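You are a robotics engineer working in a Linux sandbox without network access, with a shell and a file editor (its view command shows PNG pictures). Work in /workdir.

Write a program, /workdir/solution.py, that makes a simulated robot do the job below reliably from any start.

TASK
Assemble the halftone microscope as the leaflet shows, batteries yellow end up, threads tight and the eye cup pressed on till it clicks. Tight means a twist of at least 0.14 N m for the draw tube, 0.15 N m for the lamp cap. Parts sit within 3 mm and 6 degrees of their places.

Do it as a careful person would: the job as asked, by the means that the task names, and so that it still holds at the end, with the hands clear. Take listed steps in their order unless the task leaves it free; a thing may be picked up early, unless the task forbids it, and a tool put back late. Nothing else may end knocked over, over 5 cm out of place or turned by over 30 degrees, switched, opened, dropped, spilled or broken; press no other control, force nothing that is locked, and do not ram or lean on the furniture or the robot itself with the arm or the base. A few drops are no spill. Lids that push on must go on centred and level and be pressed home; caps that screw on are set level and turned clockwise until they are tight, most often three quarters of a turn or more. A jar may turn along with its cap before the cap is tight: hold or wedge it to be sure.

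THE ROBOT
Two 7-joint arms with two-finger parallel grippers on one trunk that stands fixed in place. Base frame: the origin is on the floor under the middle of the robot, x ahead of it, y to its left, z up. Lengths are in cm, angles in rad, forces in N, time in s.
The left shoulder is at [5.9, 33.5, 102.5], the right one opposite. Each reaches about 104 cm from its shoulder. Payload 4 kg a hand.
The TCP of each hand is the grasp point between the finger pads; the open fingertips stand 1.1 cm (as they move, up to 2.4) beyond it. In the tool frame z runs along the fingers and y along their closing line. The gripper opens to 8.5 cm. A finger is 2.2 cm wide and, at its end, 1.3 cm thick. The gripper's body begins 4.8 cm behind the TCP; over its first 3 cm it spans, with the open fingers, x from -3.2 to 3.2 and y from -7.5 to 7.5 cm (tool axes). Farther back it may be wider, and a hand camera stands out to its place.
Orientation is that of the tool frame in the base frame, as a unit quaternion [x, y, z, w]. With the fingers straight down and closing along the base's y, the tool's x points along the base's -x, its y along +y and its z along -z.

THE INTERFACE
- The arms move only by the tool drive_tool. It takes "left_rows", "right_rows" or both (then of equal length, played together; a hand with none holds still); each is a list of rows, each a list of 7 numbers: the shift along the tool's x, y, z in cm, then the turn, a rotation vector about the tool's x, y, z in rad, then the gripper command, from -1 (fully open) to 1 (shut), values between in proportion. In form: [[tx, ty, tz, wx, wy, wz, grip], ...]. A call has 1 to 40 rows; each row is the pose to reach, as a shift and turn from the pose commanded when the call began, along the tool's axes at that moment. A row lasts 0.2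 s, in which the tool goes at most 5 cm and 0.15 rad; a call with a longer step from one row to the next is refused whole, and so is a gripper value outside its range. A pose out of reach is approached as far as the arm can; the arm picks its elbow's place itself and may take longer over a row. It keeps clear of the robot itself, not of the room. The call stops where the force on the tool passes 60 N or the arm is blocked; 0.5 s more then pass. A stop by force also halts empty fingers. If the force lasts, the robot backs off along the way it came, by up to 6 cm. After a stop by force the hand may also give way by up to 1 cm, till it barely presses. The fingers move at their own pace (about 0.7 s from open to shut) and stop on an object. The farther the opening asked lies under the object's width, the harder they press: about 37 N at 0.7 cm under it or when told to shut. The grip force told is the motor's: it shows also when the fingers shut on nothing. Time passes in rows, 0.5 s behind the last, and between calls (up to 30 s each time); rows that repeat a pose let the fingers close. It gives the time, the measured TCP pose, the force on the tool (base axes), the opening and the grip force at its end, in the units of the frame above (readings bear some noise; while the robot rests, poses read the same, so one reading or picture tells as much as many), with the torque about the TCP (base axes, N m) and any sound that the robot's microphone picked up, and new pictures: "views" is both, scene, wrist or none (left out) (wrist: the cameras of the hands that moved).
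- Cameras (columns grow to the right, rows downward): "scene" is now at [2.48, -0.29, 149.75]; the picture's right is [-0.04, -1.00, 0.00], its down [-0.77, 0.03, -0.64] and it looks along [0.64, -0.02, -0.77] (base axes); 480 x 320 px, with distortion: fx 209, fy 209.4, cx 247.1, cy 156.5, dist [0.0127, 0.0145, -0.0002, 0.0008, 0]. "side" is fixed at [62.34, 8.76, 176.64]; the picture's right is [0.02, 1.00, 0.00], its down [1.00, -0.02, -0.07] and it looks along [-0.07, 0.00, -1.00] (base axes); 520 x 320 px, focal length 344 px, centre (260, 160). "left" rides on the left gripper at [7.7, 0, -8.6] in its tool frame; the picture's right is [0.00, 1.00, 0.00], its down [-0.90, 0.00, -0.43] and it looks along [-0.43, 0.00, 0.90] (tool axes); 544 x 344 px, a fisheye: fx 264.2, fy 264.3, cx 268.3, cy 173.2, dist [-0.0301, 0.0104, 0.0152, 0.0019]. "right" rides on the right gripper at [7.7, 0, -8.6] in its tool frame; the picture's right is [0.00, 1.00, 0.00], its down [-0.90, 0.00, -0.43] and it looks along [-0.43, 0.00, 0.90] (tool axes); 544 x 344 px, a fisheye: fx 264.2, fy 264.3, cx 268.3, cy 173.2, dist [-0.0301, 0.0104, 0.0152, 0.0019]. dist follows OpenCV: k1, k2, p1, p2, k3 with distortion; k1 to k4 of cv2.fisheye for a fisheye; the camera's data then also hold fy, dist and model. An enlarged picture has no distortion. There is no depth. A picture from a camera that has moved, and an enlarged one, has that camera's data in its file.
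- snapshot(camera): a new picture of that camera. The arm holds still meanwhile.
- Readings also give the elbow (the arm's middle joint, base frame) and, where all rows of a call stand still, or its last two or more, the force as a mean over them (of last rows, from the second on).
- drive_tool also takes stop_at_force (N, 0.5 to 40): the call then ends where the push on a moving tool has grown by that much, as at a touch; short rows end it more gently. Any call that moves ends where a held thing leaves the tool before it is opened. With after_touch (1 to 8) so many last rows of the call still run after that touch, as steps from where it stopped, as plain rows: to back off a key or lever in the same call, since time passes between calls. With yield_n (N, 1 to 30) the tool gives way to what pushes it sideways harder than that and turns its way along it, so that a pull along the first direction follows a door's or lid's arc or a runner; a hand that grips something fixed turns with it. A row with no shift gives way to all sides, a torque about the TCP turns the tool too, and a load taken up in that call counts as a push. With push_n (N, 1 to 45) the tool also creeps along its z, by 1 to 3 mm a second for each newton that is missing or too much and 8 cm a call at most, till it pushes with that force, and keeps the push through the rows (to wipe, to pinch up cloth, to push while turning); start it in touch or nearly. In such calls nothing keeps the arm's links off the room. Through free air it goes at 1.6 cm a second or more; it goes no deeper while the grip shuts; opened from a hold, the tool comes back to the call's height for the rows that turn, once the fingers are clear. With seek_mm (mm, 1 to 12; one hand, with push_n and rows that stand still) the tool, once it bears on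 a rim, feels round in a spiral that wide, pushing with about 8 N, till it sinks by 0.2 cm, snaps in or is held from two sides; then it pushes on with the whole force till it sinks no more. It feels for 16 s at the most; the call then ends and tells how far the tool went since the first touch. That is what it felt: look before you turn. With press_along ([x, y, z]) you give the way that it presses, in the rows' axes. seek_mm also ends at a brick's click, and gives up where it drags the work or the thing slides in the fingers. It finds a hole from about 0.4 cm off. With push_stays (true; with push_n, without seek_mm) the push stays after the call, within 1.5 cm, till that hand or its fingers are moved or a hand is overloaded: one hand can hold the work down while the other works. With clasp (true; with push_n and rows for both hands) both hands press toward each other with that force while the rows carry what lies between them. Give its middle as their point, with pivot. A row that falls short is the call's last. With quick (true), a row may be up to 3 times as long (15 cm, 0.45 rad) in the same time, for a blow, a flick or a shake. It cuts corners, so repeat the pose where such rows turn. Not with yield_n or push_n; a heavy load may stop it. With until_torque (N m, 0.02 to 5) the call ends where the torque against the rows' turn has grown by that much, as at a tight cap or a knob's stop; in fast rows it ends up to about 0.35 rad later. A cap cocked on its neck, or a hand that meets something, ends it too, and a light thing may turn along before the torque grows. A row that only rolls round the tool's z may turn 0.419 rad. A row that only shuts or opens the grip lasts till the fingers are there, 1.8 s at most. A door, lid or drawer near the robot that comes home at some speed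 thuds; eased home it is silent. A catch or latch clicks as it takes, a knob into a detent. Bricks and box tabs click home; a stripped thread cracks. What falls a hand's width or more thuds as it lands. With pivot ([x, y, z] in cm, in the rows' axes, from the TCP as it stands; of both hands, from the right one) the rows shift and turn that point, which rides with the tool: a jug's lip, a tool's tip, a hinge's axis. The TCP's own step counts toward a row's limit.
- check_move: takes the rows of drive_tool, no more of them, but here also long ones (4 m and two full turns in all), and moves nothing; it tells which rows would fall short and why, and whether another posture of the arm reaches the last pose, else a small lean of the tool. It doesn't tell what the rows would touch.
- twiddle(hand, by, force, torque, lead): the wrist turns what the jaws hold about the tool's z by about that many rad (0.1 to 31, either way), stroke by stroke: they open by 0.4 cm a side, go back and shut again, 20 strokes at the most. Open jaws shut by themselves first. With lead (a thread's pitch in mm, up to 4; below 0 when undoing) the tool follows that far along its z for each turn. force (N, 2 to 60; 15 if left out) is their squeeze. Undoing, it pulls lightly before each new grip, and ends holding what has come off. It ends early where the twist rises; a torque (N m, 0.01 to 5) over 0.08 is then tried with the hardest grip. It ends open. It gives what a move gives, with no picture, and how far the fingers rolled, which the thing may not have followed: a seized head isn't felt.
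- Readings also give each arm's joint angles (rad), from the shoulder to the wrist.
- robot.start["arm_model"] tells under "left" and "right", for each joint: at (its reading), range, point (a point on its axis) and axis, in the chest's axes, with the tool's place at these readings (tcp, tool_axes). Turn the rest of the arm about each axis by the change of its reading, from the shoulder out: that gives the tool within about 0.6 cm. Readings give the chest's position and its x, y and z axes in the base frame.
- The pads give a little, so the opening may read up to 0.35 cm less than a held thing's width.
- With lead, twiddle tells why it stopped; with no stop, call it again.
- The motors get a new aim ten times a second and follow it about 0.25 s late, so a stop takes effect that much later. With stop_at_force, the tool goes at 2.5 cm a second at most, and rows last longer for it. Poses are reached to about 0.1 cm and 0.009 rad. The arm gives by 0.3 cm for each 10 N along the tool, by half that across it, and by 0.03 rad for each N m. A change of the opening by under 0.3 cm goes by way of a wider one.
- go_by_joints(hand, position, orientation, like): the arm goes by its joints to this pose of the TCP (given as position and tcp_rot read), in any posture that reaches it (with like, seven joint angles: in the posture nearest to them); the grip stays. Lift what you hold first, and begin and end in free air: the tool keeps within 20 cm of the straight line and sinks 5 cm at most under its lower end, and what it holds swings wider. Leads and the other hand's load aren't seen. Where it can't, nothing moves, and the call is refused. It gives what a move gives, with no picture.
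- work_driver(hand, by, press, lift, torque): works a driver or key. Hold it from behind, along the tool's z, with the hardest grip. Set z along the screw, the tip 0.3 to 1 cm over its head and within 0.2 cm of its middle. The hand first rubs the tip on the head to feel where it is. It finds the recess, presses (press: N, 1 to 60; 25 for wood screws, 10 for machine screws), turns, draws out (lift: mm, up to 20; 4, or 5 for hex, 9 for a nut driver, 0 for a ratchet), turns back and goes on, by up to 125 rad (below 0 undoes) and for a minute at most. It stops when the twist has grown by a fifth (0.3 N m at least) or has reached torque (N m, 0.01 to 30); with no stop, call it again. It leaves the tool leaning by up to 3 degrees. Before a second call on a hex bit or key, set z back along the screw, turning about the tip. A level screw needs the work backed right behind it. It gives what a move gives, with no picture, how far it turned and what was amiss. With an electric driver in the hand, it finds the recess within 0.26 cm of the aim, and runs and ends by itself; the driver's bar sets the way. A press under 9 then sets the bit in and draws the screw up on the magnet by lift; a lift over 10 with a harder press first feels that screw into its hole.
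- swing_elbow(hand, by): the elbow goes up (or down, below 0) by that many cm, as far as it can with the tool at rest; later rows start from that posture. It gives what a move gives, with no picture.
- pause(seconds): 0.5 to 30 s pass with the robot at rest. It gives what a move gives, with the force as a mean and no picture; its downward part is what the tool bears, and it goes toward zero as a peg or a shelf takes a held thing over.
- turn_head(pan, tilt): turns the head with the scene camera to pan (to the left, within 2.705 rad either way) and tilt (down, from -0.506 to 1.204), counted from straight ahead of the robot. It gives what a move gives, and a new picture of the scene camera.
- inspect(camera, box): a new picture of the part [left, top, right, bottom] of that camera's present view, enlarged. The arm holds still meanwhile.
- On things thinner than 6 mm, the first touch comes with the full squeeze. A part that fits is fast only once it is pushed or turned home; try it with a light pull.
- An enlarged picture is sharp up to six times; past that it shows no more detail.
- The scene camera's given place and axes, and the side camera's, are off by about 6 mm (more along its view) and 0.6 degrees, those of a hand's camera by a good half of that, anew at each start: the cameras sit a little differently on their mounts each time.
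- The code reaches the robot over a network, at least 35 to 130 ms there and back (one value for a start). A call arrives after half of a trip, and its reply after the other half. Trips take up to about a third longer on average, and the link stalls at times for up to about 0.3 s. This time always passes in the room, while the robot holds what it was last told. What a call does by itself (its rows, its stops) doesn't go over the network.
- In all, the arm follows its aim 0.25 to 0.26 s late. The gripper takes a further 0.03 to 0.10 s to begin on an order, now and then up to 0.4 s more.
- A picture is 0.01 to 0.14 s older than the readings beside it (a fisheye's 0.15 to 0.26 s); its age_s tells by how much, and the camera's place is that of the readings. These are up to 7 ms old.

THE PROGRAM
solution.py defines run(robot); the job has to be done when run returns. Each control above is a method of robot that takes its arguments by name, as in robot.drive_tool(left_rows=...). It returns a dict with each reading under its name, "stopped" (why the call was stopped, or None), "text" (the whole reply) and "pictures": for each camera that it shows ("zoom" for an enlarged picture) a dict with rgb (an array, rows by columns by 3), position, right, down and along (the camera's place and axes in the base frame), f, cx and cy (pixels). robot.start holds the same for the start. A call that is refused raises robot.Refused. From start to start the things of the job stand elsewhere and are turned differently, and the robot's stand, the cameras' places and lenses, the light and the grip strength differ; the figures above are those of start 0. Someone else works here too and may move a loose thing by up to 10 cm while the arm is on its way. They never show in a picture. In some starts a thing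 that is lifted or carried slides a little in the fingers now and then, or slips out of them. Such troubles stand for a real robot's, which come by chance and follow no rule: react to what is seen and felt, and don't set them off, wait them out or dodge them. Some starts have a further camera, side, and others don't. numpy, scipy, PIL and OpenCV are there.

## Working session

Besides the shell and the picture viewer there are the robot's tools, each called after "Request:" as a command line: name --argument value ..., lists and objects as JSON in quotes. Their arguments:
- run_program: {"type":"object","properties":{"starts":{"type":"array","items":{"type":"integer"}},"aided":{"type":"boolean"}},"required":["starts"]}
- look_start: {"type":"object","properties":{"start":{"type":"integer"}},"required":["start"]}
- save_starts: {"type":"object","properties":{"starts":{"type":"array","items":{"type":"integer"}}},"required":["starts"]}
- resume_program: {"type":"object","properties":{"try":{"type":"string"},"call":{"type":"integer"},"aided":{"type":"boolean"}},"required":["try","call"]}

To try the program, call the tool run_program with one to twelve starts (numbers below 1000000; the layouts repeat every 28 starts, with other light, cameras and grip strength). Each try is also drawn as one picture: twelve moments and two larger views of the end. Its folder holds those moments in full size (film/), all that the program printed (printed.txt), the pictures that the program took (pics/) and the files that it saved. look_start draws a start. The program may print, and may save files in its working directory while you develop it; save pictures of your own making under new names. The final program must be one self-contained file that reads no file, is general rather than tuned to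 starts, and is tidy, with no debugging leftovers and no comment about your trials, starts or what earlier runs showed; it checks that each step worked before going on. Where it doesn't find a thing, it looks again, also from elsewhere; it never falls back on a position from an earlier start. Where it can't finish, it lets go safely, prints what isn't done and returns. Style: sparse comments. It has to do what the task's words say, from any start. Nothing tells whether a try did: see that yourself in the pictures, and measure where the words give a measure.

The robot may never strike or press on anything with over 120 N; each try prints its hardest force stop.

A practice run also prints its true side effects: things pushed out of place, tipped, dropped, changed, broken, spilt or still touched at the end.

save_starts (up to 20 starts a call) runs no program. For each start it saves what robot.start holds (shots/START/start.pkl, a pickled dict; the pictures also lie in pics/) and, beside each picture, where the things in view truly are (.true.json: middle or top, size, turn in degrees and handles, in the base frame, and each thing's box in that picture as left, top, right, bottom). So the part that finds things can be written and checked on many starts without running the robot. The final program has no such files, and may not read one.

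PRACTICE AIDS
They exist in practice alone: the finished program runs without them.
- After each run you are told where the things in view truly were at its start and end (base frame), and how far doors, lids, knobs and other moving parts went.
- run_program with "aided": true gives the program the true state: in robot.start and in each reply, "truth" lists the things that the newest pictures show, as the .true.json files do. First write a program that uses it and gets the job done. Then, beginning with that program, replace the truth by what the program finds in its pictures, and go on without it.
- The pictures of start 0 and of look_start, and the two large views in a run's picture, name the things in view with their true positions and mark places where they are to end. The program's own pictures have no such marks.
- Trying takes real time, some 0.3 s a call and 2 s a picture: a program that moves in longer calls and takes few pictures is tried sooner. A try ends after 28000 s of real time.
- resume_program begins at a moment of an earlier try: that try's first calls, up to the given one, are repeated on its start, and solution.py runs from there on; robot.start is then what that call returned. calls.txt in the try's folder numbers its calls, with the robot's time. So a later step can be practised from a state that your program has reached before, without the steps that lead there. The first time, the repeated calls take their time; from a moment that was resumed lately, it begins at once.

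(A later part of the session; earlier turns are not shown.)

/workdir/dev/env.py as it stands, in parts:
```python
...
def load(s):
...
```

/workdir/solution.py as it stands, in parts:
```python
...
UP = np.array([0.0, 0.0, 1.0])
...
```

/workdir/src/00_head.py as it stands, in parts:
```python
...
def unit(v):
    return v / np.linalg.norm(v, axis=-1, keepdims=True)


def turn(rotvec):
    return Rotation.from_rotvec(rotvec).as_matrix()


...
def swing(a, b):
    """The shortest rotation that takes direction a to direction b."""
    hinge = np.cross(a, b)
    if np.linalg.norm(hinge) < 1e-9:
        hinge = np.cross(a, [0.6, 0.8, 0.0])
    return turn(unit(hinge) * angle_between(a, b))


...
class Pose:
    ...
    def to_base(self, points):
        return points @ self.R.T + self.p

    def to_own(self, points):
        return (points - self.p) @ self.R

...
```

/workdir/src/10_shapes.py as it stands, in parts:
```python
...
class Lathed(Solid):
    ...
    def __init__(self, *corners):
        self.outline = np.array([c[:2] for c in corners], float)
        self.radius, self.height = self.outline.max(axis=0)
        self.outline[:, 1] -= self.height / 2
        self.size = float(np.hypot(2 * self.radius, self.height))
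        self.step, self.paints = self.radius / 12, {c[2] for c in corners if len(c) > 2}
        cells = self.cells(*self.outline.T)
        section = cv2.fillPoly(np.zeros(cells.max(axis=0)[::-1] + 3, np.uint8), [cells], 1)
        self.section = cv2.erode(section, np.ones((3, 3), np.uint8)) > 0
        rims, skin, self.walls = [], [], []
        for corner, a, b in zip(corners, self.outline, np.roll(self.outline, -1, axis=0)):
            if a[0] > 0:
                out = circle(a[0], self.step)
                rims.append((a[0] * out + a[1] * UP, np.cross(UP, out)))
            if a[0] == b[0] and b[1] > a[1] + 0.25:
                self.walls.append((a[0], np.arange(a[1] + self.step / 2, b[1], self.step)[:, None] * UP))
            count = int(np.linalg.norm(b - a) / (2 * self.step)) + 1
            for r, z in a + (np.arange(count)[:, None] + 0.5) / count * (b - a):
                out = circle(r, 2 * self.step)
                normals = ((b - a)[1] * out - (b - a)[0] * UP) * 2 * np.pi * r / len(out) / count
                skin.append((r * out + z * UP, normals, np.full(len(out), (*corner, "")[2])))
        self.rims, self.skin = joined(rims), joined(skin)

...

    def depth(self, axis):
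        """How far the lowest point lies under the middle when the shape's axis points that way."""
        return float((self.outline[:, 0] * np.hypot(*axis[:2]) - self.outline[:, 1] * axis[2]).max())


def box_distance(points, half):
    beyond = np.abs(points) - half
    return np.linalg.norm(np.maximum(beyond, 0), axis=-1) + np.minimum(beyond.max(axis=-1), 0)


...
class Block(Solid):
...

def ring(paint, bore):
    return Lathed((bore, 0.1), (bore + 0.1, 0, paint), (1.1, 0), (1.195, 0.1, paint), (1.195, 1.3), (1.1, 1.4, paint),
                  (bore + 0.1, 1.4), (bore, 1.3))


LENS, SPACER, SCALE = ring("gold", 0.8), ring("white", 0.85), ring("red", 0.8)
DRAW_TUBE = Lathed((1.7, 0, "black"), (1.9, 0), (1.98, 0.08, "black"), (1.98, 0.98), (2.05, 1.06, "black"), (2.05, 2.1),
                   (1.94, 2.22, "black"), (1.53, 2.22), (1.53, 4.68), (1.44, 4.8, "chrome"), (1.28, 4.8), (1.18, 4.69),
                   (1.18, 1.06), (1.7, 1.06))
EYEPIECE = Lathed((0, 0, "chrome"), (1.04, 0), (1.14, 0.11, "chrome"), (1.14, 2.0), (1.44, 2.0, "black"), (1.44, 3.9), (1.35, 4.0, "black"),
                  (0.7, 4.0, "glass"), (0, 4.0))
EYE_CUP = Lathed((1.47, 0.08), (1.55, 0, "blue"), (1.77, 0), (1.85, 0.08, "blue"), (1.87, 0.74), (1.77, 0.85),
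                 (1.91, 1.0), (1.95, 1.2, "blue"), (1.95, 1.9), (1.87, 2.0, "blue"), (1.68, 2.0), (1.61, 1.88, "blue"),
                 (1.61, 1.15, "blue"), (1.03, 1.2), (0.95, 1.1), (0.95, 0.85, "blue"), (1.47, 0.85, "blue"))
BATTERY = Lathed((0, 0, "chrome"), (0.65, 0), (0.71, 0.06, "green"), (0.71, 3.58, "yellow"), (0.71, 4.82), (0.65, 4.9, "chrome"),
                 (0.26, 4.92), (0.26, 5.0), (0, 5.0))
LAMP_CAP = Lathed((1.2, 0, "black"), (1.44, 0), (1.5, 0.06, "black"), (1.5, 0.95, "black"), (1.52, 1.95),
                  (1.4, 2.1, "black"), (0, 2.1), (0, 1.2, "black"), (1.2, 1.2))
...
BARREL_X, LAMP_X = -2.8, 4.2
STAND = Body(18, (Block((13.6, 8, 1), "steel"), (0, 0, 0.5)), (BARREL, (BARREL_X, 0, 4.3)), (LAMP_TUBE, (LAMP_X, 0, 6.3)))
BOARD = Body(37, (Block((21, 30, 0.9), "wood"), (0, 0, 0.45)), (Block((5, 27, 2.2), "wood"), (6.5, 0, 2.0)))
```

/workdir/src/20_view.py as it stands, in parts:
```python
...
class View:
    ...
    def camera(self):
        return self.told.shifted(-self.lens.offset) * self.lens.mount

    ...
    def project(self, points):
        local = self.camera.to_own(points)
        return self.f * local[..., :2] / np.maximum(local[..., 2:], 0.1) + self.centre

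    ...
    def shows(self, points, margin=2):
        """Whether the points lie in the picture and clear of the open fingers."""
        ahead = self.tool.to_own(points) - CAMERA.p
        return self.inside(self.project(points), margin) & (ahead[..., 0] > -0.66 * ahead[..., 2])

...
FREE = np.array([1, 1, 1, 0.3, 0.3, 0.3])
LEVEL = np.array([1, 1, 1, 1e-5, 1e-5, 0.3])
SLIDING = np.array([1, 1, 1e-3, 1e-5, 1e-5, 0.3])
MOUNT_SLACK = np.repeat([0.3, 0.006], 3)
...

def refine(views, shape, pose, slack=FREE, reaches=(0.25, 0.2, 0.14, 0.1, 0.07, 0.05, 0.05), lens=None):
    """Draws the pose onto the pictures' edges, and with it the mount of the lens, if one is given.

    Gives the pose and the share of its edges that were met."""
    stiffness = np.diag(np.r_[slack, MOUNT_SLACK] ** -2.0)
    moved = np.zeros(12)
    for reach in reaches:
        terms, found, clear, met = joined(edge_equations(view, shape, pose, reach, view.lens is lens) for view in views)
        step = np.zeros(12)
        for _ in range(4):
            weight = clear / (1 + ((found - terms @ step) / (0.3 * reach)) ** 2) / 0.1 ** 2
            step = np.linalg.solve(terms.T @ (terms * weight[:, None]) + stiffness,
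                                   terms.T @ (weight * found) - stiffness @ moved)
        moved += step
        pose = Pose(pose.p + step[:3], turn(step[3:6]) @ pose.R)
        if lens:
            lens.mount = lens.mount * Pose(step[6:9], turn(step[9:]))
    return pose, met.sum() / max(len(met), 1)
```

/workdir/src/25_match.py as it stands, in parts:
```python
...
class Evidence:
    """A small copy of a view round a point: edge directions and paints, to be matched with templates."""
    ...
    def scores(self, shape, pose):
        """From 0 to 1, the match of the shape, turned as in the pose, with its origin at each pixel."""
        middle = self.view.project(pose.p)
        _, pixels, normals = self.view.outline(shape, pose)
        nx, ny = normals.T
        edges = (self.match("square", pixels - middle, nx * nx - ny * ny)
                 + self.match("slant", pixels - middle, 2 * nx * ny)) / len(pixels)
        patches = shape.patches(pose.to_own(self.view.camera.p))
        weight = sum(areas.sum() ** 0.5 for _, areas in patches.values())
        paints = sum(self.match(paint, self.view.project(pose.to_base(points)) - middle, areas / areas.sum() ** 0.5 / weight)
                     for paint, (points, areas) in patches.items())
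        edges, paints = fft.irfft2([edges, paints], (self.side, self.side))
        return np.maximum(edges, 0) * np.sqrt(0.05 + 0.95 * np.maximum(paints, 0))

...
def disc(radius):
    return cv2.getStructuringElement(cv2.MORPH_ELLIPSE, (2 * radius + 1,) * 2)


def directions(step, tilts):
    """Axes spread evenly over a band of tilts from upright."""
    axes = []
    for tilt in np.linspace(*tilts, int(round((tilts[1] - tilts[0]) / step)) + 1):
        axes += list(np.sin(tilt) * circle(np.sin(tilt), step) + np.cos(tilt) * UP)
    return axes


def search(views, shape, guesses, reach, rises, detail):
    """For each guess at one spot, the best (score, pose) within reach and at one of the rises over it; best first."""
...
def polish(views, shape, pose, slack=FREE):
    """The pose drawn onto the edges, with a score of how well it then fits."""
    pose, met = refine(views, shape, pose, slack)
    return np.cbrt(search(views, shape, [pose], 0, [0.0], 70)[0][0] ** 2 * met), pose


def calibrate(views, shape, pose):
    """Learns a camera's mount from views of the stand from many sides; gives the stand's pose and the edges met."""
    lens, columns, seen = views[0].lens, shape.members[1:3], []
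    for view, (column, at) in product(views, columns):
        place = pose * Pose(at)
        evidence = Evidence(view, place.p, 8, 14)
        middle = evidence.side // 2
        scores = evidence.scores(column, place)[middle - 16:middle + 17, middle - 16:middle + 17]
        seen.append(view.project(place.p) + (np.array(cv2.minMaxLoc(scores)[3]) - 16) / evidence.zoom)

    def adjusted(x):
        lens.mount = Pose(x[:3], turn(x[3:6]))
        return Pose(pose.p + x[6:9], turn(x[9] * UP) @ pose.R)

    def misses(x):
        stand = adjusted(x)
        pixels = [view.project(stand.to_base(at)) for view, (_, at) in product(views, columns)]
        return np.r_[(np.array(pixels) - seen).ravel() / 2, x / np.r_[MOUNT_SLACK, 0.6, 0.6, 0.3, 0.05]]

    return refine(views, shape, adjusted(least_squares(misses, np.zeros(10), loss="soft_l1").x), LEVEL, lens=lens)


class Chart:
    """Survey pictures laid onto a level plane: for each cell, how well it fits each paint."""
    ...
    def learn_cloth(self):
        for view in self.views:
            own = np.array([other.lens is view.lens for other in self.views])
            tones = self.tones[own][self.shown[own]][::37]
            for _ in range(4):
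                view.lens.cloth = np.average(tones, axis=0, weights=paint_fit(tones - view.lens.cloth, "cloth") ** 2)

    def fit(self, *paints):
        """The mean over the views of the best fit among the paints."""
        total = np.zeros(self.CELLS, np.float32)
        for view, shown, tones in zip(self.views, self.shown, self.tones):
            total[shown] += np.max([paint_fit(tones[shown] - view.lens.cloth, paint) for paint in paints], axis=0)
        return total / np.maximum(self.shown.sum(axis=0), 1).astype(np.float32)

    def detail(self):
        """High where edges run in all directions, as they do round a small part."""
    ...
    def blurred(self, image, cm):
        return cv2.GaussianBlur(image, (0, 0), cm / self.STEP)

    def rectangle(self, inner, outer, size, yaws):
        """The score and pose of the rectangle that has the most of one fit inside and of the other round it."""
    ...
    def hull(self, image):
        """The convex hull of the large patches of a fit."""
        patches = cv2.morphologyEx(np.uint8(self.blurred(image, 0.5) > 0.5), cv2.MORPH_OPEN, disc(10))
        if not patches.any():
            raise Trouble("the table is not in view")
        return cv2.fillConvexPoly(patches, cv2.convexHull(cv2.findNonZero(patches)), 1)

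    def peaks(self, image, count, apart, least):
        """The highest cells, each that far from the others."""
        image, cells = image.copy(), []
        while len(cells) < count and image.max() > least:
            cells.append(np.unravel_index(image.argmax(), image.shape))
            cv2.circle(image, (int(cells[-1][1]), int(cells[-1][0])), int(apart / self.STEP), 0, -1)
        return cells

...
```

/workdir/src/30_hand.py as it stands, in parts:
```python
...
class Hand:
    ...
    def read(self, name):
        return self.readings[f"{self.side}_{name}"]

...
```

```bash
cd /workdir && ls runs/018_start1 runs/018_start1/pics | head -50; head -30 runs/018_start1/calls.txt | cut -c1-300; cat runs/018_start1/printed.txt | head; python - <<'E'
import pickle
d=pickle.load(open('/workdir/shots/0/start.pkl','rb'))
print(d.keys()); print(d['arm_model']); print(d['text'])
E
```

```text
runs/018_start1:
calls.txt
data.pkl
film
film.png
pics
printed.txt
solution.py

runs/018_start1/pics:
000_left.json
000_left.png
000_right.json
000_right.png
000_scene.json
000_scene.png
000_side.json
000_side.png
006_zoom.json
006_zoom.png
010_zoom.json
010_zoom.png
013_zoom.json
013_zoom.png
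017_zoom.json
017_zoom.png
020_zoom.json
020_zoom.png
024_zoom.json
024_zoom.png
029_zoom.json
029_zoom.png
032_zoom.json
032_zoom.png
036_zoom.json
036_zoom.png
039_zoom.json
039_zoom.png
042_zoom.json
042_zoom.png
046_zoom.json
046_zoom.png
051_zoom.json
051_zoom.png
054_zoom.json
054_zoom.png
058_zoom.json
058_zoom.png
061_zoom.json
061_zoom.png
1 2.7 s go_by_joints
2 5.1 s go_by_joints
3 7.4 s drive_tool
4 8.9 s drive_tool
5 8.9 s inspect
6 10.8 s drive_tool
7 11.5 s drive_tool
8 11.6 s inspect
9 13.4 s drive_tool
10 14.1 s drive_tool
11 14.2 s inspect
12 15.7 s drive_tool
13 16.5 s drive_tool
14 16.6 s inspect
15 18.3 s drive_tool
16 19.1 s drive_tool
17 19.1 s inspect
18 20.9 s drive_tool
19 21.6 s drive_tool
20 21.7 s inspect
21 24.4 s drive_tool
22 26.0 s drive_tool
23 26.7 s drive_tool
24 26.8 s inspect
25 28.6 s drive_tool
26 29.3 s drive_tool
27 29.4 s inspect
28 31.1 s drive_tool
29 31.9 s drive_tool
30 31.9 s inspect
unwound [-0.899, 0.194, -0.433, 1.682, 0.082, 1.281, 2.574] [-0.864, 0.192, -0.389, 1.681, 0.075, 1.285, 2.581] 2.452028274536133
survey 41.7429575920105 41.8
all 128.99299597740173 144.7
dict_keys(['stopped', 'text', 'time_s', 'left_position', 'left_tcp_rot', 'left_ft_force', 'left_torque', 'left_width', 'left_finger_force', 'left_joint angles', 'left_elbow', 'right_position', 'right_tcp_rot', 'right_ft_force', 'right_torque', 'right_width', 'right_finger_force', 'right_joint angles', 'right_elbow', 'chest position', 'chest axes', 'head pan, tilt', 'pictures', 'arm_model'])
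{'left': {'at': [-0.27122, 0.4955, -0.86359, 1.409, 0.37507, 1.40656, 2.54888], 'range': [[-3.05433, 3.05433], [-2.19911, 2.19911], [-3.05433, 3.05433], [0.03491, 2.53073], [-3.05433, 3.05433], [-2.04204, 2.04204], [-3.05433, 3.05433]], 'point': [[6.0, 33.0, -12.84], [5.86, 33.52, 0.0], [15.32, 36.81, 18.51], [24.66, 38.98, 37.25], [41.41, 26.98, 34.08], [50.07, 21.13, 32.35], [50.07, 21.11, 15.6]], 'axis': [[0.0, 0.0, -1.0], [-0.268, 0.9634, 0.0], [0.4581, 0.1274, 0.8797], [0.4702, 0.8051, -0.3614], [0.8183, -0.5512, -0.1632], [0.5586, 0.8294, 0.0001], [0.0003, -0.0001, -1.0]], 'slides': [False, False, False, False, False, False, False], 'tcp': [50.07, 21.11, 1.4], 'tool_axes': [[-1.0, 0.0001, -0.0003], [0.0001, 1.0, -0.0001], [0.0003, -0.0001, -1.0]]}, 'right': {'at': [-0.31154, 0.33057, -0.98559, 1.47131, 0.27489, 1.48493, 2.46912], 'range': [[-3.05433, 3.05433], [-2.19911, 2.19911], [-3.05433, 3.05433], [0.03491, 2.53073], [-3.05433, 3.05433], [-2.04204, 2.04204], [-3.05433, 3.05433]], 'point': [[6.0, -33.0, -12.84], [5.84, -33.51, 0.0], [12.14, -36.21, 19.9], [18.27, -37.81, 39.97], [34.15, -24.39, 38.38], [42.4, -17.81, 37.49], [42.41, -17.78, 20.74]], 'axis': [[0.0, 0.0, 1.0], [0.3065, 0.9519, 0.0], [-0.3089, 0.0995, -0.9459], [-0.5813, 0.7674, 0.2706], [-0.7798, -0.6204, 0.0844], [-0.6226, 0.7825, 0.0001], [-0.0011, -0.0009, 1.0]], 'slides': [False, False, False, False, False, False, False], 'tcp': [42.42, -17.77, 6.54], 'tool_axes': [[-1.0, 0.0004, -0.0011], [0.0004, 1.0, 0.0009], [0.0011, 0.0009, -1.0]]}}
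time_s: 0.0
left_position: [50.05, 21.11, 103.89]
left_tcp_rot: [0.0, 1.0, 0.0, 0.0]
left_ft_force: [0.6, -0.7, 0.5]
left_torque: [0.0, 0.01, 0.03]
left_width: 8.53
left_finger_force: 0.0
left_joint angles: [-0.271, 0.496, -0.864, 1.408, 0.375, 1.407, 2.548]
left_elbow: [24.59, 39.04, 139.5]
right_position: [42.4, -17.78, 109.01]
right_tcp_rot: [0.0, 1.0, 0.001, 0.001]
right_ft_force: [0.3, -0.3, 0.0]
right_torque: [0.0, -0.01, 0.0]
right_width: 8.51
right_finger_force: 0.0
right_joint angles: [-0.311, 0.33, -0.986, 1.471, 0.276, 1.485, 2.47]
right_elbow: [18.3, -37.77, 142.49]
chest position: [-0.0, 0.02, 102.47]
chest axes: [[1.0, 0.0, 0.0], [0.0, 1.0, 0.0], [0.0, 0.0, 1.0]]
head pan, tilt: [-0.037, 0.873]
```

```bash
cd /workdir && for r in 011 013 016; do echo == $r; cut -c1-260 runs/${r}_start4/printed.txt | head -70; done
```

```text
== 011
start t 174.2 [ 58.32 -43.7   86.68] yaw -0.291 [0.007 0.035] F [0.3, -0.5, 0.5] T [-0.04, -0.03, -0.03] w 3.08 30.7 ["stopped in row 7 (right hand): the force on the tool changed by as much as was asked; the commanded pose now lies on the row's line, as far a
pushed t 175.8 [ 58.32 -43.69  86.67] yaw -0.291 [0.007 0.033] F [-2.7, -0.1, 7.6] T [0.0, -0.02, 0.0] w 3.08 30.9 
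turn t 177.2 [ 58.47 -43.76  86.3 ] yaw -0.690 [0.012 0.028] F [1.4, -3.2, 6.1] T [0.19, -0.16, 0.02] w 3.08 30.8 
turn t 178.6 [ 58.47 -43.76  86.28] yaw -1.091 [0.013 0.025] F [2.0, -3.0, 7.2] T [0.2, -0.2, 0.06] w 3.08 30.5 
turn t 179.9 [ 58.47 -43.76  86.26] yaw -1.490 [0.009 0.024] F [0.9, -1.3, 5.4] T [0.08, -0.4, 0.05] w 3.1 30.8 
turn t 181.3 [ 58.48 -43.76  86.22] yaw -1.889 [0.006 0.022] F [0.7, -0.4, 5.5] T [0.04, -0.37, 0.0] w 3.1 30.7 
turn t 182.7 [ 58.49 -43.75  86.2 ] yaw -2.290 [0.003 0.021] F [1.7, -0.2, 6.1] T [-0.08, -0.06, 0.01] w 3.07 30.6 
turn t 184.1 [ 58.5  -43.75  86.19] yaw -2.692 [0.002 0.025] F [1.3, -1.4, 6.4] T [0.03, -0.08, 0.01] w 3.07 30.7 
turn t 185.5 [ 58.5  -43.77  86.17] yaw -3.090 [0.007 0.026] F [1.2, -0.4, 9.3] T [-0.01, -0.03, -0.01] w 3.07 30.7 
turn t 186.9 [ 58.49 -43.75  86.14] yaw -3.494 [0.005 0.026] F [1.0, -0.3, 6.2] T [0.16, -0.1, 0.02] w 3.07 31.0 
turn t 188.2 [ 58.49 -43.77  86.12] yaw -3.893 [0.012 0.025] F [0.6, -2.9, 7.3] T [0.18, -0.13, -0.02] w 3.07 30.3 
turn t 189.6 [ 58.48 -43.77  86.11] yaw -4.288 [0.011 0.021] F [0.6, -2.5, 7.8] T [0.19, -0.2, -0.01] w 3.07 30.0 
turn t 191.0 [ 58.46 -43.78  86.09] yaw -4.690 [0.014 0.02 ] F [-0.4, -1.3, 7.7] T [0.12, -0.35, 0.01] w 3.07 30.9 
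turn t 192.4 [ 58.47 -43.77  86.07] yaw -5.092 [0.005 0.021] F [-0.1, -0.8, 8.0] T [-0.08, -0.33, 0.0] w 3.07 30.9 
[('microscope stand', [60.2, -41.6, 79.8], 50.0, 0), ('draw tube', [58.4, -43.7, 83.6], 44.0, 0)]
== 013
start t 280.8 [ 58.43 -43.75  86.16] yaw -5.201 [-0.002 -0.001] F [-1.0, 0.8, 6.5] T [-0.02, 0.08, 0.0] w 3.04 30.7 
open t 282.2 [ 58.43 -43.75  86.15] yaw -5.204 [-0.002 -0.001] F [-0.4, -0.2, 0.7] T [0.02, -0.02, 0.01] w 4.16 0.1 
back t 289.6 [ 58.42 -43.73  86.27] yaw -2.403 [ 0.001 -0.004] F [0.8, 0.1, -0.4] T [-0.01, -0.02, 0.02] w 4.16 0.1 
   ! 306.4 right twiddle ['fingers rolled: 2.88', 'strokes: 3', 'stopped: the twist at the wrist rose to the torque asked for'] 
tw t 306.4 [ 58.43 -43.74  86.22] yaw -4.308 [0.005 0.004] F [-0.5, -0.3, 0.0] T [0.02, -0.01, 0.0] w 4.63 0.0 ['fingers rolled: 2.88', 'strokes: 3', 'stopped: the twist at the wrist rose to the torque asked for']
lbow: [11.77, 39.34, 143.77]
right_position: [58.43, -43.74, 86.22]
right_tcp_rot: [0.835, -0.551, -0.003, -0.001]
right_ft_force: [-0.5, -0.3, 0.0]
right_mean force: [-0.13, 0.04, -0.05]
right_torque: [0.02, -0.01, 0.0]
right_width: 4.63
right_finger_force: 0.0
right_joint angles: [-0.023, 0.719, 0.318, 1.452, -0.248, 1.016, -0.766]
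right_elbow: [33.77, -34.12, 134.01]
chest position: [-0.01, -0.01, 102.49]
chest axes: [[1.0, 0.0, 0.0], [0.0, 1.0, 0.0], [0.0, 0.0, 1.0]]
head pan, tilt: [-0.344, 0.899]
fingers rolled: 2.88
strokes: 3
stopped: the twist at the wrist rose to the torque asked for
[('microscope stand', [60.2, -41.6, 79.8], 49.0, 0), ('draw tube', [58.4, -43.7, 83.2], 134.0, 0)]
== 016
battery score 0.6555655002593994 [ 70.954 -24.578  76.496] [0.001 0.002 1.   ] [0.759] true [ 71.  -24.6  76.5] 1.2269103527069092
shut t 457.2 [ 71.01 -24.6   80.46] yaw -0.164 [-0.006  0.   ] F [-0.2, -0.8, 0.3] T [0.0, -0.03, 0.0] w 1.37 30.7 
held battery [0.061 0.037 3.964] [-0.001 -0.004 -1.   ] -> [0.007 0.04  3.96 ] [-0.001 -0.015 -1.   ] [0.797]
err [-0.06   0.07   0.006]
down t 472.0 [ 62.91 -38.43  91.45] yaw -0.401 [0. 0.] F [0.0, 0.8, -0.1] T [-0.02, 0.0, 0.0] w 1.37 31.3 
   bottom [-0.05  -0.02  -0.614]
down t 473.8 [ 62.94 -38.35  90.38] yaw -0.401 [-0.004  0.001] F [-0.9, -1.6, 0.8] T [-0.09, 0.03, 0.0] w 1.37 30.7 
   bottom [-0.023  0.044 -1.684]
down t 475.6 [ 62.9  -38.36  89.41] yaw -0.401 [-0.002  0.   ] F [0.3, -1.4, -0.1] T [-0.07, 0.01, 0.03] w 1.37 30.1 
   bottom [-0.062  0.042 -2.654]
down t 477.4 [ 62.86 -38.35  88.44] yaw -0.401 [0. 0.] F [-0.7, 0.4, -0.3] T [-0.01, 0.01, -0.03] w 1.37 31.2 
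   bottom [-0.1    0.06  -3.624]
TRUE [('lamp battery', [71.5, -6.4, 76.5], 51.0, 0), ('lamp battery', [62.9, -38.3, 84.5], -71.0, 1)]
open t 478.5 [ 62.85 -38.35  88.43] yaw -0.401 [0. 0.] F [1.0, 0.8, -0.4] T [-0.02, 0.02, 0.01] w 2.94 0.1 
TRUE [('lamp battery', [71.5, -6.4, 76.5], 51.0, 0), ('lamp battery', [62.9, -38.4, 78.3], -79.0, 0)]
battery score 0.6530886888504028 [71.503 -6.409 76.362] [0.005 0.    1.   ] [0.75] true [71.5 -6.4 76.5] 1.2728912830352783
shut t 493.1 [71.54 -6.39 80.3 ] yaw 0.098 [0.006 0.006] F [0.1, 0.2, 0.2] T [0.02, -0.02, 0.02] w 1.39 30.9 
held battery [ 0.016 -0.04   3.938] [ 0.     0.006 -1.   ] -> [ 0.007 -0.019  3.81 ] [ 0.003  0.016 -1.   ] [0.794]
err [-0.009  0.012  0.042]
down t 504.0 [ 62.88 -38.34  91.42] yaw -0.397 [-0.002  0.002] F [1.0, 0.7, -0.8] T [0.01, -0.07, 0.04] w 1.39 30.3 
   bottom [-0.048  0.046 -0.618]
down t 505.8 [ 62.93 -38.36  90.42] yaw -0.397 [-0.004  0.003] F [0.1, 0.8, -0.1] T [-0.03, -0.05, 0.03] w 1.39 30.8 
   bottom [ 0.     0.018 -1.618]
down t 507.6 [ 62.96 -38.36  89.4 ] yaw -0.397 [-0.004  0.003] F [0.4, -0.4, -0.6] T [0.02, 0.0, -0.01] w 1.39 31.2 
   bottom [ 0.03   0.018 -2.638]
down t 509.4 [ 62.89 -38.34  88.48] yaw -0.397 [-0.004  0.003] F [0.3, -0.1, 0.0] T [-0.01, -0.01, 0.01] w 1.39 31.0 
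   bottom [-0.04   0.038 -3.558]
TRUE [('lamp battery', [62.9, -38.4, 84.7], 23.0, 1), ('lamp battery', [62.9, -38.4, 78.3], -79.0, 0)]
open t 510.5 [ 62.89 -38.34  88.48] yaw -0.397 [-0.004  0.003] F [-0.7, 0.4, 1.0] T [-0.01, 0.03, 0.02] w 2.88 0.0 
TRUE [('lamp battery', [62.9, -38.4, 83.3], 23.0, 0), ('lamp battery', [62.9, -38.4, 78.3], -79.0, 0)]
lamp cap score 0.6515926122665405 [ 47.173 -13.382  75.338] [-0.317  0.03   0.948] [0.637] true [ 47.2 -13.3  75.5] 1.4659433364868164
shut t 525.9 [ 46.45 -13.24  77.58] yaw 0.154 [-0.035 -0.325] F [0.2, -0.2, 0.5] T [-0.02, 0.01, -0.01] w 2.95 31.3 
held lamp cap [ 0.04  -0.055  2.359] [-0.002 -0.005 -1.   ] -> [-0.1    0.016  2.414] [-0.014 -0.02  -1.   ] [0.778]
err [ 0.019  0.002 -0.024]
   ! 541.1 right drive_tool ["stopped in row 7 (right hand): the force on the tool changed by as much as was asked; the commanded pose now lies on the row's line, as far along as the tool got"] 
down t 541.1 [ 62.92 -38.36  88.55] yaw -0.401 [-0.004  0.003] F [-0.2, -0.2, -0.5] T [0.02, -0.01, 0.0] w 2.95 31.6 ["stopped in row 7 (right hand): the force on the tool changed by as much as was asked; the commanded pose now lies on the row's line, as far a
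   bottom [-0.027  0.033 -0.434]
TRUE [('lamp cap', [62.9, -38.4, 86.3], 126.0, 0)]
turn t 544.2 [ 62.96 -38.35  88.52] yaw -1.998 [0.002 0.001] F [-1.9, 0.8, 4.8] T [0.01, 0.08, 0.03] w 2.95 30.7 
turn t 547.2 [ 62.97 -38.39  88.49] yaw -3.601 [ 0.001 -0.004] F [0.5, -0.8, 3.4] T [-0.05, -0.05, 0.0] w 2.95 30.5 
turn t 550.2 [ 62.93 -38.4   88.45] yaw -5.197 [-0.002 -0.004] F [-1.9, 0.8, 4.5] T [0.02, 0.03, 0.03] w 2.95 31.0 
TRUE [('microscope stand', [60.2, -41.6, 79.8], 50.0, 0), ('lamp cap', [62.9, -38.4, 86.2], -149.0, 0)]
open t 551.7 [ 62.93 -38.4   88.46] yaw -5.197 [-0.002 -0.004] F [-0.2, -0.4, -0.3] T [0.0, 0.0, -0.02] w 4.22 0.0 
back t 560.9 [ 62.92 -38.38  88.44] yaw -0.401 [0.    0.002] F [0.2, -0.1, -0.6] T [0.03, -0.01, -0.02] w 4.22 0.1 
shut t 561.9 [ 62.93 -38.37  88.43] yaw -0.399 [0.    0.002] F [0.4, -0.4, 0.4] T [-0.03, -0.04, 0.03] w 2.96 31.0 
turn t 564.9 [ 62.92 -38.38  88.4 ] yaw -2.006 [ 0.001 -0.002] F [-2.1, 0.1, 5.1] T [0.0, 0.08, 0.02] w 2.96 31.0 
turn t 567.9 [ 62.92 -38.39  88.38] yaw -3.601 [0. 0.] F [-1.2, 1.3, 4.5] T [-0.02, 0.12, 0.02] w 2.96 31.4 
turn t 570.8 [ 62.95 -38.39  88.34] yaw -5.201 [0.002 0.004] F [-0.4, -0.2, 5.2] T [-0.01, 0.07, 0.01] w 2.96 31.4 
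TRUE [('microscope stand', [60.2, -41.6, 79.8], 50.0, 0), ('lamp cap', [62.9, -38.4, 86.1], -64.0, 0)]
open t 572.3 [ 62.94 -38.39  88.34] yaw -5.201 [0.002 0.004] F [-0.4, 0.4, -0.5] T [0.02, 0.03, -0.03] w 4.27 0.1 
back t 580.5 [ 62.91 -38.4   88.41] yaw -0.401 [ 0.004 -0.001] F [0.9, 0.2, 0.9] T [0.04, 0.01, 0.0] w 4.27 0.0 
shut t 581.5 [ 62.93 -38.37  88.42] yaw -0.401 [ 0.006 -0.001] F [-0.5, 1.4, 1.3] T [0.07, 0.0, 0.0] w 2.99 30.6 
turn t 584.5 [ 62.95 -38.35  88.41] yaw -2.000 [ 0.004 -0.002] F [-1.8, 2.0, 4.7] T [-0.01, -0.19, 0.01] w 2.99 30.8 
turn t 587.5 [ 62.97 -38.39  88.37] yaw -3.598 [-0.001 -0.004] F [0.6, 0.3, 4.7] T [-0.01, 0.05, 0.01] w 2.99 30.8 
turn t 590.5 [ 62.93 -38.42  88.33] yaw -5.197 [ 0.003 -0.001] F [-1.6, 0.5, 4.5] T [0.03, 0.09, 0.03] w 2.99 31.1 
TRUE [('microscope stand', [60.2, -41.6, 79.8], 50.0, 0), ('lamp cap', [62.9, -38.4, 86.0], 22.0, 0)]
open t 592.0 [ 62.93 -38.42  88.33] yaw -5.201 [ 0.001 -0.002] F [-0.1, 1.0, 0.0] T [-0.01, 0.0, 0.03] w 4.26 0.1 
back t 603.1 [ 62.91 -38.39  88.37] yaw -0.401 [ 0.002 -0.002] F [0.3, 0.1, -0.1] T [0.04, 0.02, 0.0] w 4.26 0.1 
shut t 604.9 [ 62.91 -38.38  88.41] yaw -0.401 [ 0.004 -0.003] F [-0.5, 0.3, -0.4] T [0.03, 0.0, 0.0] w 3.01 31.0 
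turn t 607.8 [ 62.97 -38.34  88.37] yaw -2.000 [-0.002 -0.004] F [-1.4, 1.2, 4.9] T [0.0, 0.1, 0.02] w 3.01 31.0 
turn t 610.8 [ 62.96 -38.37  88.34] yaw -3.600 [-0.005 -0.005] F [1.0, -0.7, 6.6] T [0.01, 0.06, 0.02] w 3.01 30.7 
turn t 613.8 [ 62.92 -38.42  88.32] yaw -5.197 [-0.003 -0.002] F [-0.9, 0.1, 4.1] T [0.03, 0.05, 0.05] w 3.01 31.2 
TRUE [('microscope stand', [60.2, -41.6, 79.8], 50.0, 0), ('lamp cap', [62.9, -38.4, 85.9], 107.0, 0)]
open t 615.3 [ 62.92 -38.43  88.32] yaw -5.197 [-0.003 -0.002] F [-0.8, 0.0, -0.8] T [0.03, -0.01, -0.01] w 4.24 0.0 
back t 623.5 [ 62.89 -38.38  88.3 ] yaw -0.401 [ 0.004 -0.003] F [0.2, 0.2, -0.1] T [0.01, -0.01, 0.03] w 4.27 0.1 
shut t 625.0 [ 62.88 -38.35  88.35] yaw -0.399 [ 0.003 -0.005] F [1.3, 1.3, 1.4] T [0.04, 0.0, 0.05] w 2.99 30.5 
turn t 628.0 [ 62.97 -38.31  88.33] yaw -1.994 [ 0.    -0.004] F [0.8, 2.1, 2.9] T [-0.03, -0.15, -0.02] w 2.99 30.4 
turn t 631.0 [ 63.01 -38.41  88.28] yaw -3.600 [ 0.001 -0.002] F [0.8, 0.0, 5.4] T [-0.08, 0.03, 0.17] w 2.99 31.1 
   ! 632.3 right drive_tool ['stopped in row 3 (right hand): the torque grew by the amount asked; the commanded pose is now the measured one'] 
turn t 632.3 [ 62.99 -38.43  88.28] yaw -3.883 [ 0.001 -0.003] F [0.9, 1.0, 0.3] T [0.0, 0.0, -0.1] w 2.99 31.0 ['stopped in row 3 (right hand): the torque grew by the amount asked; the commanded pose is now the measured one']
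```

```bash
cd /workdir && cp -r src src_bak1 && python - <<'E'
import re
def sub(f,a,b,n=1):
    s=open(f).read(); assert s.count(a)>=1,(f,a); open(f,'w').write(s.replace(a,b) if n==0 else s.replace(a,b,n))
f='src/10_shapes.py'
sub(f,'''        self.section = cv2.erode(section, np.ones((3, 3), np.uint8)) > 0
''','''        self.section = cv2.erode(section, np.ones((3, 3), np.uint8)) > 0
        self.radii = (section * np.arange(section.shape[1])).max(axis=1) / self.GRID
''')
sub(f,'''    def depth(self, axis):''','''    def width_at(self, heights):
        return 2 * self.radii[self.cells(0 * heights, heights)[:, 1]]

    def depth(self, axis):''')
sub(f,'''def ring(paint, bore):''','''class Fitted(Solid):
    """A shape that sits at an offset in a body, which hides some of it."""

    def __init__(self, shape, body, at):
        self.shape, self.body, self.at = shape, body, at
        self.size, self.skin, self.all_edges = shape.size, shape.skin, shape.edges

    def hides(self, points, eye):
        return self.shape.hides(points, eye) | self.body.hides(points + self.at, eye + self.at)


def ring(paint, bore):''')
f='src/20_view.py'
sub(f,'''def refine(views, shape, pose, slack=FREE, reaches=(0.25, 0.2, 0.14, 0.1, 0.07, 0.05, 0.05), lens=None):
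    """Draws the pose onto the pictures' edges, and with it the mount of the lens, if one is given.

    Gives the pose and the share of its edges that were met."""
    stiffness = np.diag(np.r_[slack, MOUNT_SLACK] ** -2.0)
''','''def refine(views, shape, pose, slack=FREE, reaches=(0.25, 0.2, 0.14, 0.1, 0.07, 0.05, 0.05), lens=None, axes=np.eye(3)):
    """Draws the pose onto the pictures' edges, and with it the mount of the lens, if one is given.

    The slack counts along and about the axes. Gives the pose and the share of its edges that were met."""
    frames = np.kron(np.eye(4), axes)
    stiffness = frames @ np.diag(np.r_[slack, MOUNT_SLACK] ** -2.0) @ frames.T
''')
f='src/25_match.py'
sub(f,'''def calibrate(views, shape, pose):
    """Learns a camera's mount from views of the stand from many sides; gives the stand's pose and the edges met."""
    lens, columns, seen = views[0].lens, shape.members[1:3], []
    for view, (column, at) in product(views, columns):
        place = pose * Pose(at)
        evidence = Evidence(view, place.p, 8, 14)
        middle = evidence.side // 2
        scores = evidence.scores(column, place)[middle - 16:middle + 17, middle - 16:middle + 17]
''','''def calibrate(views, shape, pose, marks, slack):
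    """Learns a camera's mount from views of one thing from many sides; gives the thing's pose and the edges met.

    The marks are round members of the thing, each with its offset."""
    lens, seen = views[0].lens, []
    for view, (mark, at) in product(views, marks):
        place = pose * Pose(at)
        evidence = Evidence(view, place.p, 8, 14)
        middle = evidence.side // 2
        scores = evidence.scores(mark, place)[middle - 16:middle + 17, middle - 16:middle + 17]
''')
sub(f,'''        stand = adjusted(x)
        pixels = [view.project(stand.to_base(at)) for view, (_, at) in product(views, columns)]
        return np.r_[(np.array(pixels) - seen).ravel() / 2, x / np.r_[MOUNT_SLACK, 0.6, 0.6, 0.3, 0.05]]

    return refine(views, shape, adjusted(least_squares(misses, np.zeros(10), loss="soft_l1").x), LEVEL, lens=lens)
''','''        thing = adjusted(x)
        pixels = [view.project(thing.to_base(at)) for view, (_, at) in product(views, marks)]
        return np.r_[(np.array(pixels) - seen).ravel() / 2, x / np.r_[MOUNT_SLACK, 0.6, 0.6, min(slack[2], 0.3), 0.05]]

    return refine(views, shape, adjusted(least_squares(misses, np.zeros(10), loss="soft_l1").x), slack, lens=lens)
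''')
sub(f,'''        nx, ny = normals.T
        edges =''','''        patches = shape.patches(pose.to_own(self.view.camera.p))
        if not (len(pixels) and patches):
            return np.zeros((self.side, self.side), np.float32)
        nx, ny = normals.T
        edges =''')
sub(f,''' / len(pixels)
        patches = shape.patches(pose.to_own(self.view.camera.p))
''',''' / len(pixels)
''')
E
cat > src/27_room.py <<'E'
# ---------------------------------------------------------------- the table and what is on it

TABLE_HEIGHT = 74.0
LEAFLET = Block((20, 46, 29), "white")
LIKELY, SURE = 0.22, 0.37


@dataclass(eq=False)
class Part:
    """Heights count from the table: the mouth that takes the part, and the part's middle once it is home.

    The fingers reach down the part by hold."""
    name: str
    shape: Lathed
    column: float
    mouth: float
    seat: float
    hold: float
    joint: str = "slide"
    pose: Pose = None

    @property
    def home(self):
        return np.array([self.column, 0, self.seat])


def leaflet_steps():
    return [Part("objective lens", LENS, BARREL_X, 7.6, 4.3, 0.7),
            Part("spacer ring", SPACER, BARREL_X, 7.6, 5.7, 0.7),
            Part("scale ring", SCALE, BARREL_X, 7.6, 7.1, 0.7),
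            Part("draw tube", DRAW_TUBE, BARREL_X, 7.6, 9.2, 2.2, "thread"),
            Part("eyepiece", EYEPIECE, BARREL_X, 11.6, 11.7, 1.7),
            Part("eye cup", EYE_CUP, BARREL_X, 13.7, 13.9, 1.1, "click"),
            Part("first battery", BATTERY, LAMP_X, 11.6, 4.3, 1.5),
            Part("second battery", BATTERY, LAMP_X, 11.6, 9.3, 1.5),
            Part("lamp cap", LAMP_CAP, LAMP_X, 11.6, 11.8, 1.1, "thread")]


@dataclass
class Sighting:
    score: float
    pose: Pose
    shape: Lathed


def apart(a, b):
    """The distance in plan."""
    return np.linalg.norm((a - b)[..., :2], axis=-1)


def nearest_views(views, point, count=3):
    shown = [view for view in views if view.shows(point + np.outer([0, 4], UP), margin=20).all()]
    return sorted(shown, key=lambda view: np.linalg.norm(view.camera.p - point))[:count]


class Room:
    def __init__(self):
        self.table, self.loose, self.stand_shape, self.sightings = TABLE_HEIGHT, leaflet_steps(), STAND, []
        self.stand = self.board = self.leaflet = self.chart = self.inland = None

    def on_table(self, point, rise=0.0):
        return np.r_[point[:2], self.table + rise]

    def resting(self, shape, point, axes):
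        return [Pose(self.on_table(point, shape.depth(axis)), swing(UP, axis)) for axis in axes]

    def fixtures(self):
        return [(shape, pose * Pose(at)) for body, pose in ((BOARD, self.board), (self.stand_shape, self.stand)) if pose
                for shape, at in body.members]

    def obstacles(self, spot=None):
        """Shapes and poses of all that is on the table, but for the round things that stand at the spot."""
        things = self.fixtures() + [(part.shape, part.pose) for part in self.loose] + [(LEAFLET, self.leaflet)]
        return [(shape, pose) for shape, pose in things
                if pose and (spot is None or isinstance(shape, Block) or apart(pose.p, spot) > 1)]

    def distance(self, points, obstacles):
        return np.min([points[:, 2] - self.table, *(shape.distance(pose.to_own(points)) for shape, pose in obstacles)], axis=0)

    def screened(self, point, eye, obstacles):
        return self.distance(point + np.arange(1.5, 20)[:, None] * unit(eye - point), obstacles).min() < 0.5

    def map_out(self, views):
        """Finds the table's edge, the leaflet, the board and the stand in the pictures of a survey."""
        chart = self.chart = Chart(views, self.table + 1.2)
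        chart.learn_cloth()
        cloth, ground = chart.fit("cloth"), chart.fit("cloth", "wood")
        table = chart.hull(cloth)
        self.inland = cv2.distanceTransform(table, cv2.DIST_L2, 5) * chart.STEP
        white = chart.fit("white")
        score, pose = chart.rectangle(white * table, (1 - white) * table * chart.shown.any(axis=0), (2, 42),
                                      np.arange(-0.6, 0.6, 0.02))
        if score > 0.9:
            foot = Pose(self.on_table(pose.to_base(np.array([-1.0, 0, 0]))), pose.R @ turn([0, 0.35, 0]))
            self.leaflet = foot * Pose(LEAFLET.half * [1, 0, 1])
        self.board = self.find_body(BOARD, chart.fit("wood"), cloth)
        self.stand = self.find_body(self.stand_shape, chart.fit("steel"), ground)

    def find_body(self, body, inner, outer):
        """The board or the stand, by its base's colour first and then by its edges."""
        _, pose = self.chart.rectangle(inner, outer, 2 * body.members[0][0].half[:2], np.arange(0, np.pi, 0.05))
        pose = Pose(self.on_table(pose.p), pose.R)
        for reach, yaws in ((5, np.arange(0, 2 * np.pi, np.pi / 24)), (1.5, np.arange(-0.09, 0.1, 0.03))):
            if not (views := nearest_views(self.chart.views, pose.p)):
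                return None
            guesses = [Pose(pose.p, turn(yaw * UP) @ pose.R) for yaw in yaws]
            score, pose = search(views, body, guesses, reach, [0.0], 90)[0]
        return refine(views, body, pose, SLIDING, (0.6, 0.45, 0.3))[0] if score > 0.25 else None

    def floors(self, spot, within=2.5):
        """Heights over the table at which a part near this spot may rest."""
        return np.array([0.0] + [pose.p[2] + shape.half[2] - self.table for shape, pose in self.fixtures()
                                 if isinstance(shape, Block) and box_distance(pose.to_own(spot)[:2], shape.half[:2]) < within])

    def rises(self, spot, step):
        return np.add.outer(self.floors(spot), np.arange(-0.2, 0.21, step)).ravel()

    def open_ground(self, chart):
        """Where on the table a loose part may be: not at the leaflet or on any large print."""
        other = np.uint8((chart.fit("cloth", "wood", "steel") < 0.4) & (self.inland > 0))
        large = cv2.morphologyEx(other, cv2.MORPH_OPEN, np.ones((31, 31), np.uint8))
        region = (self.inland > 1) & (cv2.dilate(large, disc(3)) == 0)
        if self.leaflet:
            region &= LEAFLET.distance(self.leaflet.to_own(chart.points)) > 0
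        return region

    def find_parts(self):
        """Matches the loose parts with the likely spots of the survey."""
        chart, fixtures = Chart(self.chart.views, self.table + 1.8), self.fixtures()
        columns = [(shape, pose) for shape, pose in fixtures if isinstance(shape, Lathed)]
        region = self.open_ground(chart) & np.all([apart(chart.points, pose.p) > shape.radius for shape, pose in columns], axis=0)
        cells = chart.peaks(chart.detail() * region, 40, 3.2, 0.03)
        axes = directions(0.3, (0, 0.6)) + directions(0.25, (np.pi / 2, np.pi / 2)) + [-UP]
        self.sightings = []
        for shape in self.loose_shapes():
            promise = chart.blurred(chart.fit(*shape.paints - {"chrome"}), 1.2)
            for cell in sorted(cells, key=lambda cell: -promise[cell])[:16 if "black" in shape.paints else 7]:
                point = chart.points[cell]
                if views := nearest_views([view for view in chart.views if not self.screened(point, view.camera.p, columns)], point):
                    score, pose = search(views, shape, self.resting(shape, point, axes), 3.0, self.rises(point, 0.2), 36)[0]
                    if chart.at(self.inland, pose.p) > 0.5 and self.distance(pose.p[None] + UP, columns)[0] > 0.6 * shape.radius:
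                        self.sightings.append(Sighting(score, pose, shape))
        self.assign()

    def loose_shapes(self):
        return list(dict.fromkeys(part.shape for part in self.loose))

    def assign(self):
        """Shares the things sighted out among the loose parts. Sightings at one place are of one thing."""
        things = []
        for sighting in sorted(self.sightings, key=lambda sighting: -sighting.score):
            for best, *others in things:
                if apart(sighting.pose.p, best.pose.p) < max(best.shape.radius + 0.6 * sighting.shape.radius, 2.3):
                    others[0].setdefault(sighting.shape, sighting)
                    break
            else:
                things.append((sighting, {sighting.shape: sighting}))
        gains = np.array([[max(fits[part.shape].score - LIKELY, 0) if part.shape in fits else 0 for _, fits in things]
                          for part in self.loose])
        for part in self.loose:
            part.pose = None
        for k, j in zip(*linear_sum_assignment(gains, maximize=True)):
            if gains[k, j]:
                self.loose[k].pose = things[j][1][self.loose[k].shape].pose

    def forget(self, spot, shape=None):
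        """Drops the sightings at the spot, or just those of one shape; gives the best score among them."""
        gone = [s for s in self.sightings if apart(s.pose.p, spot) < 2.3 and shape in (None, s.shape)]
        self.sightings = [s for s in self.sightings if not any(s is other for other in gone)]
        return max((s.score for s in gone), default=0)

    def confirm(self, shape, pose):
        self.forget(pose.p)
        self.sightings.append(Sighting(1.0, pose, shape))

    def identify(self, views, shape, spot):
        """What close views show at the spot: this shape or one that looks like it."""
        found = []
        for other in self.loose_shapes():
            if other is shape or "black" in other.paints & shape.paints:
                guesses = self.resting(other, spot, directions(0.25, (0, np.pi)))
                found += [Sighting(*hit, other) for hit in search(views, other, guesses, 2.0, self.rises(spot, 0.1), 48)]
        found = sorted(found, key=lambda sighting: -sighting.score)[:6]
        return max((Sighting(*polish(views, s.shape, s.pose), s.shape) for s in found), key=lambda sighting: sighting.score)

    def at_rest(self, views, shape, pose):
        """The pose made exact, with the knowledge that a part which is all but upright stands flat on a floor."""
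        pose, _ = refine(views, shape, pose)
        axis = -pose.axis if shape in RINGS and pose.axis[2] < 0 else pose.axis
        floors = self.table + self.floors(pose.p, shape.radius) + shape.height / 2
        level = floors[np.argmin(abs(floors - pose.p[2]))]
        if abs(axis[2]) < np.cos(0.14) or abs(level - pose.p[2]) > 0.4:
            return Pose(pose.p, swing(UP, axis))
        return refine(views, shape, Pose(np.r_[pose.p[:2], level], swing(UP, np.sign(axis[2]) * UP)), SLIDING)[0]

    def free_spots(self, part, shoulder):
        """Level, roomy places within easy reach of that shoulder, the best first."""
        chart, radius = self.chart, part.shape.radius
        points, room = chart.points.reshape(-1, 3), np.full(self.inland.size, 8.0)
        for shape, pose in self.obstacles(part.pose.p):
            if shape is BOARD.members[0][0]:
                room[abs(box_distance(pose.to_own(points)[:, :2], shape.half[:2])) < radius + 2] = 0
            else:
                room = np.minimum(room, shape.distance(pose.to_own(points + 0.4 * UP)))
        room = room.reshape(chart.CELLS) * (chart.blurred(chart.fit("cloth", "wood"), 1.5) > 0.35)
        usable = (room > radius + 1.5) & (self.inland > 6) & (abs(apart(chart.points, shoulder) - 55) < 11)
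        merit = usable * (20 + room + 0.3 * np.minimum(self.inland, 14) - 0.12 * apart(chart.points, part.pose.p))
        spots = [chart.points[cell] for cell in chart.peaks(merit, 10, 5, 0)]
        return [self.on_table(spot, self.floors(spot, 0).max()) for spot in spots]


E
python - <<'E'
def sub(f,a,b,n=1):
    s=open(f).read(); assert s.count(a)>=1,(f,a); open(f,'w').write(s.replace(a,b) if n==0 else s.replace(a,b,n))
import os; os.chdir('/workdir')
sub('src/10_shapes.py','LENS, SPACER, SCALE = ring(','RINGS = LENS, SPACER, SCALE = ring(')
sub('src/27_room.py','''            for best, *others in things:''','''            for best, fits in things:''')
sub('src/27_room.py','others[0].setdefault','fits.setdefault')
E
```

```text
(no output)
```

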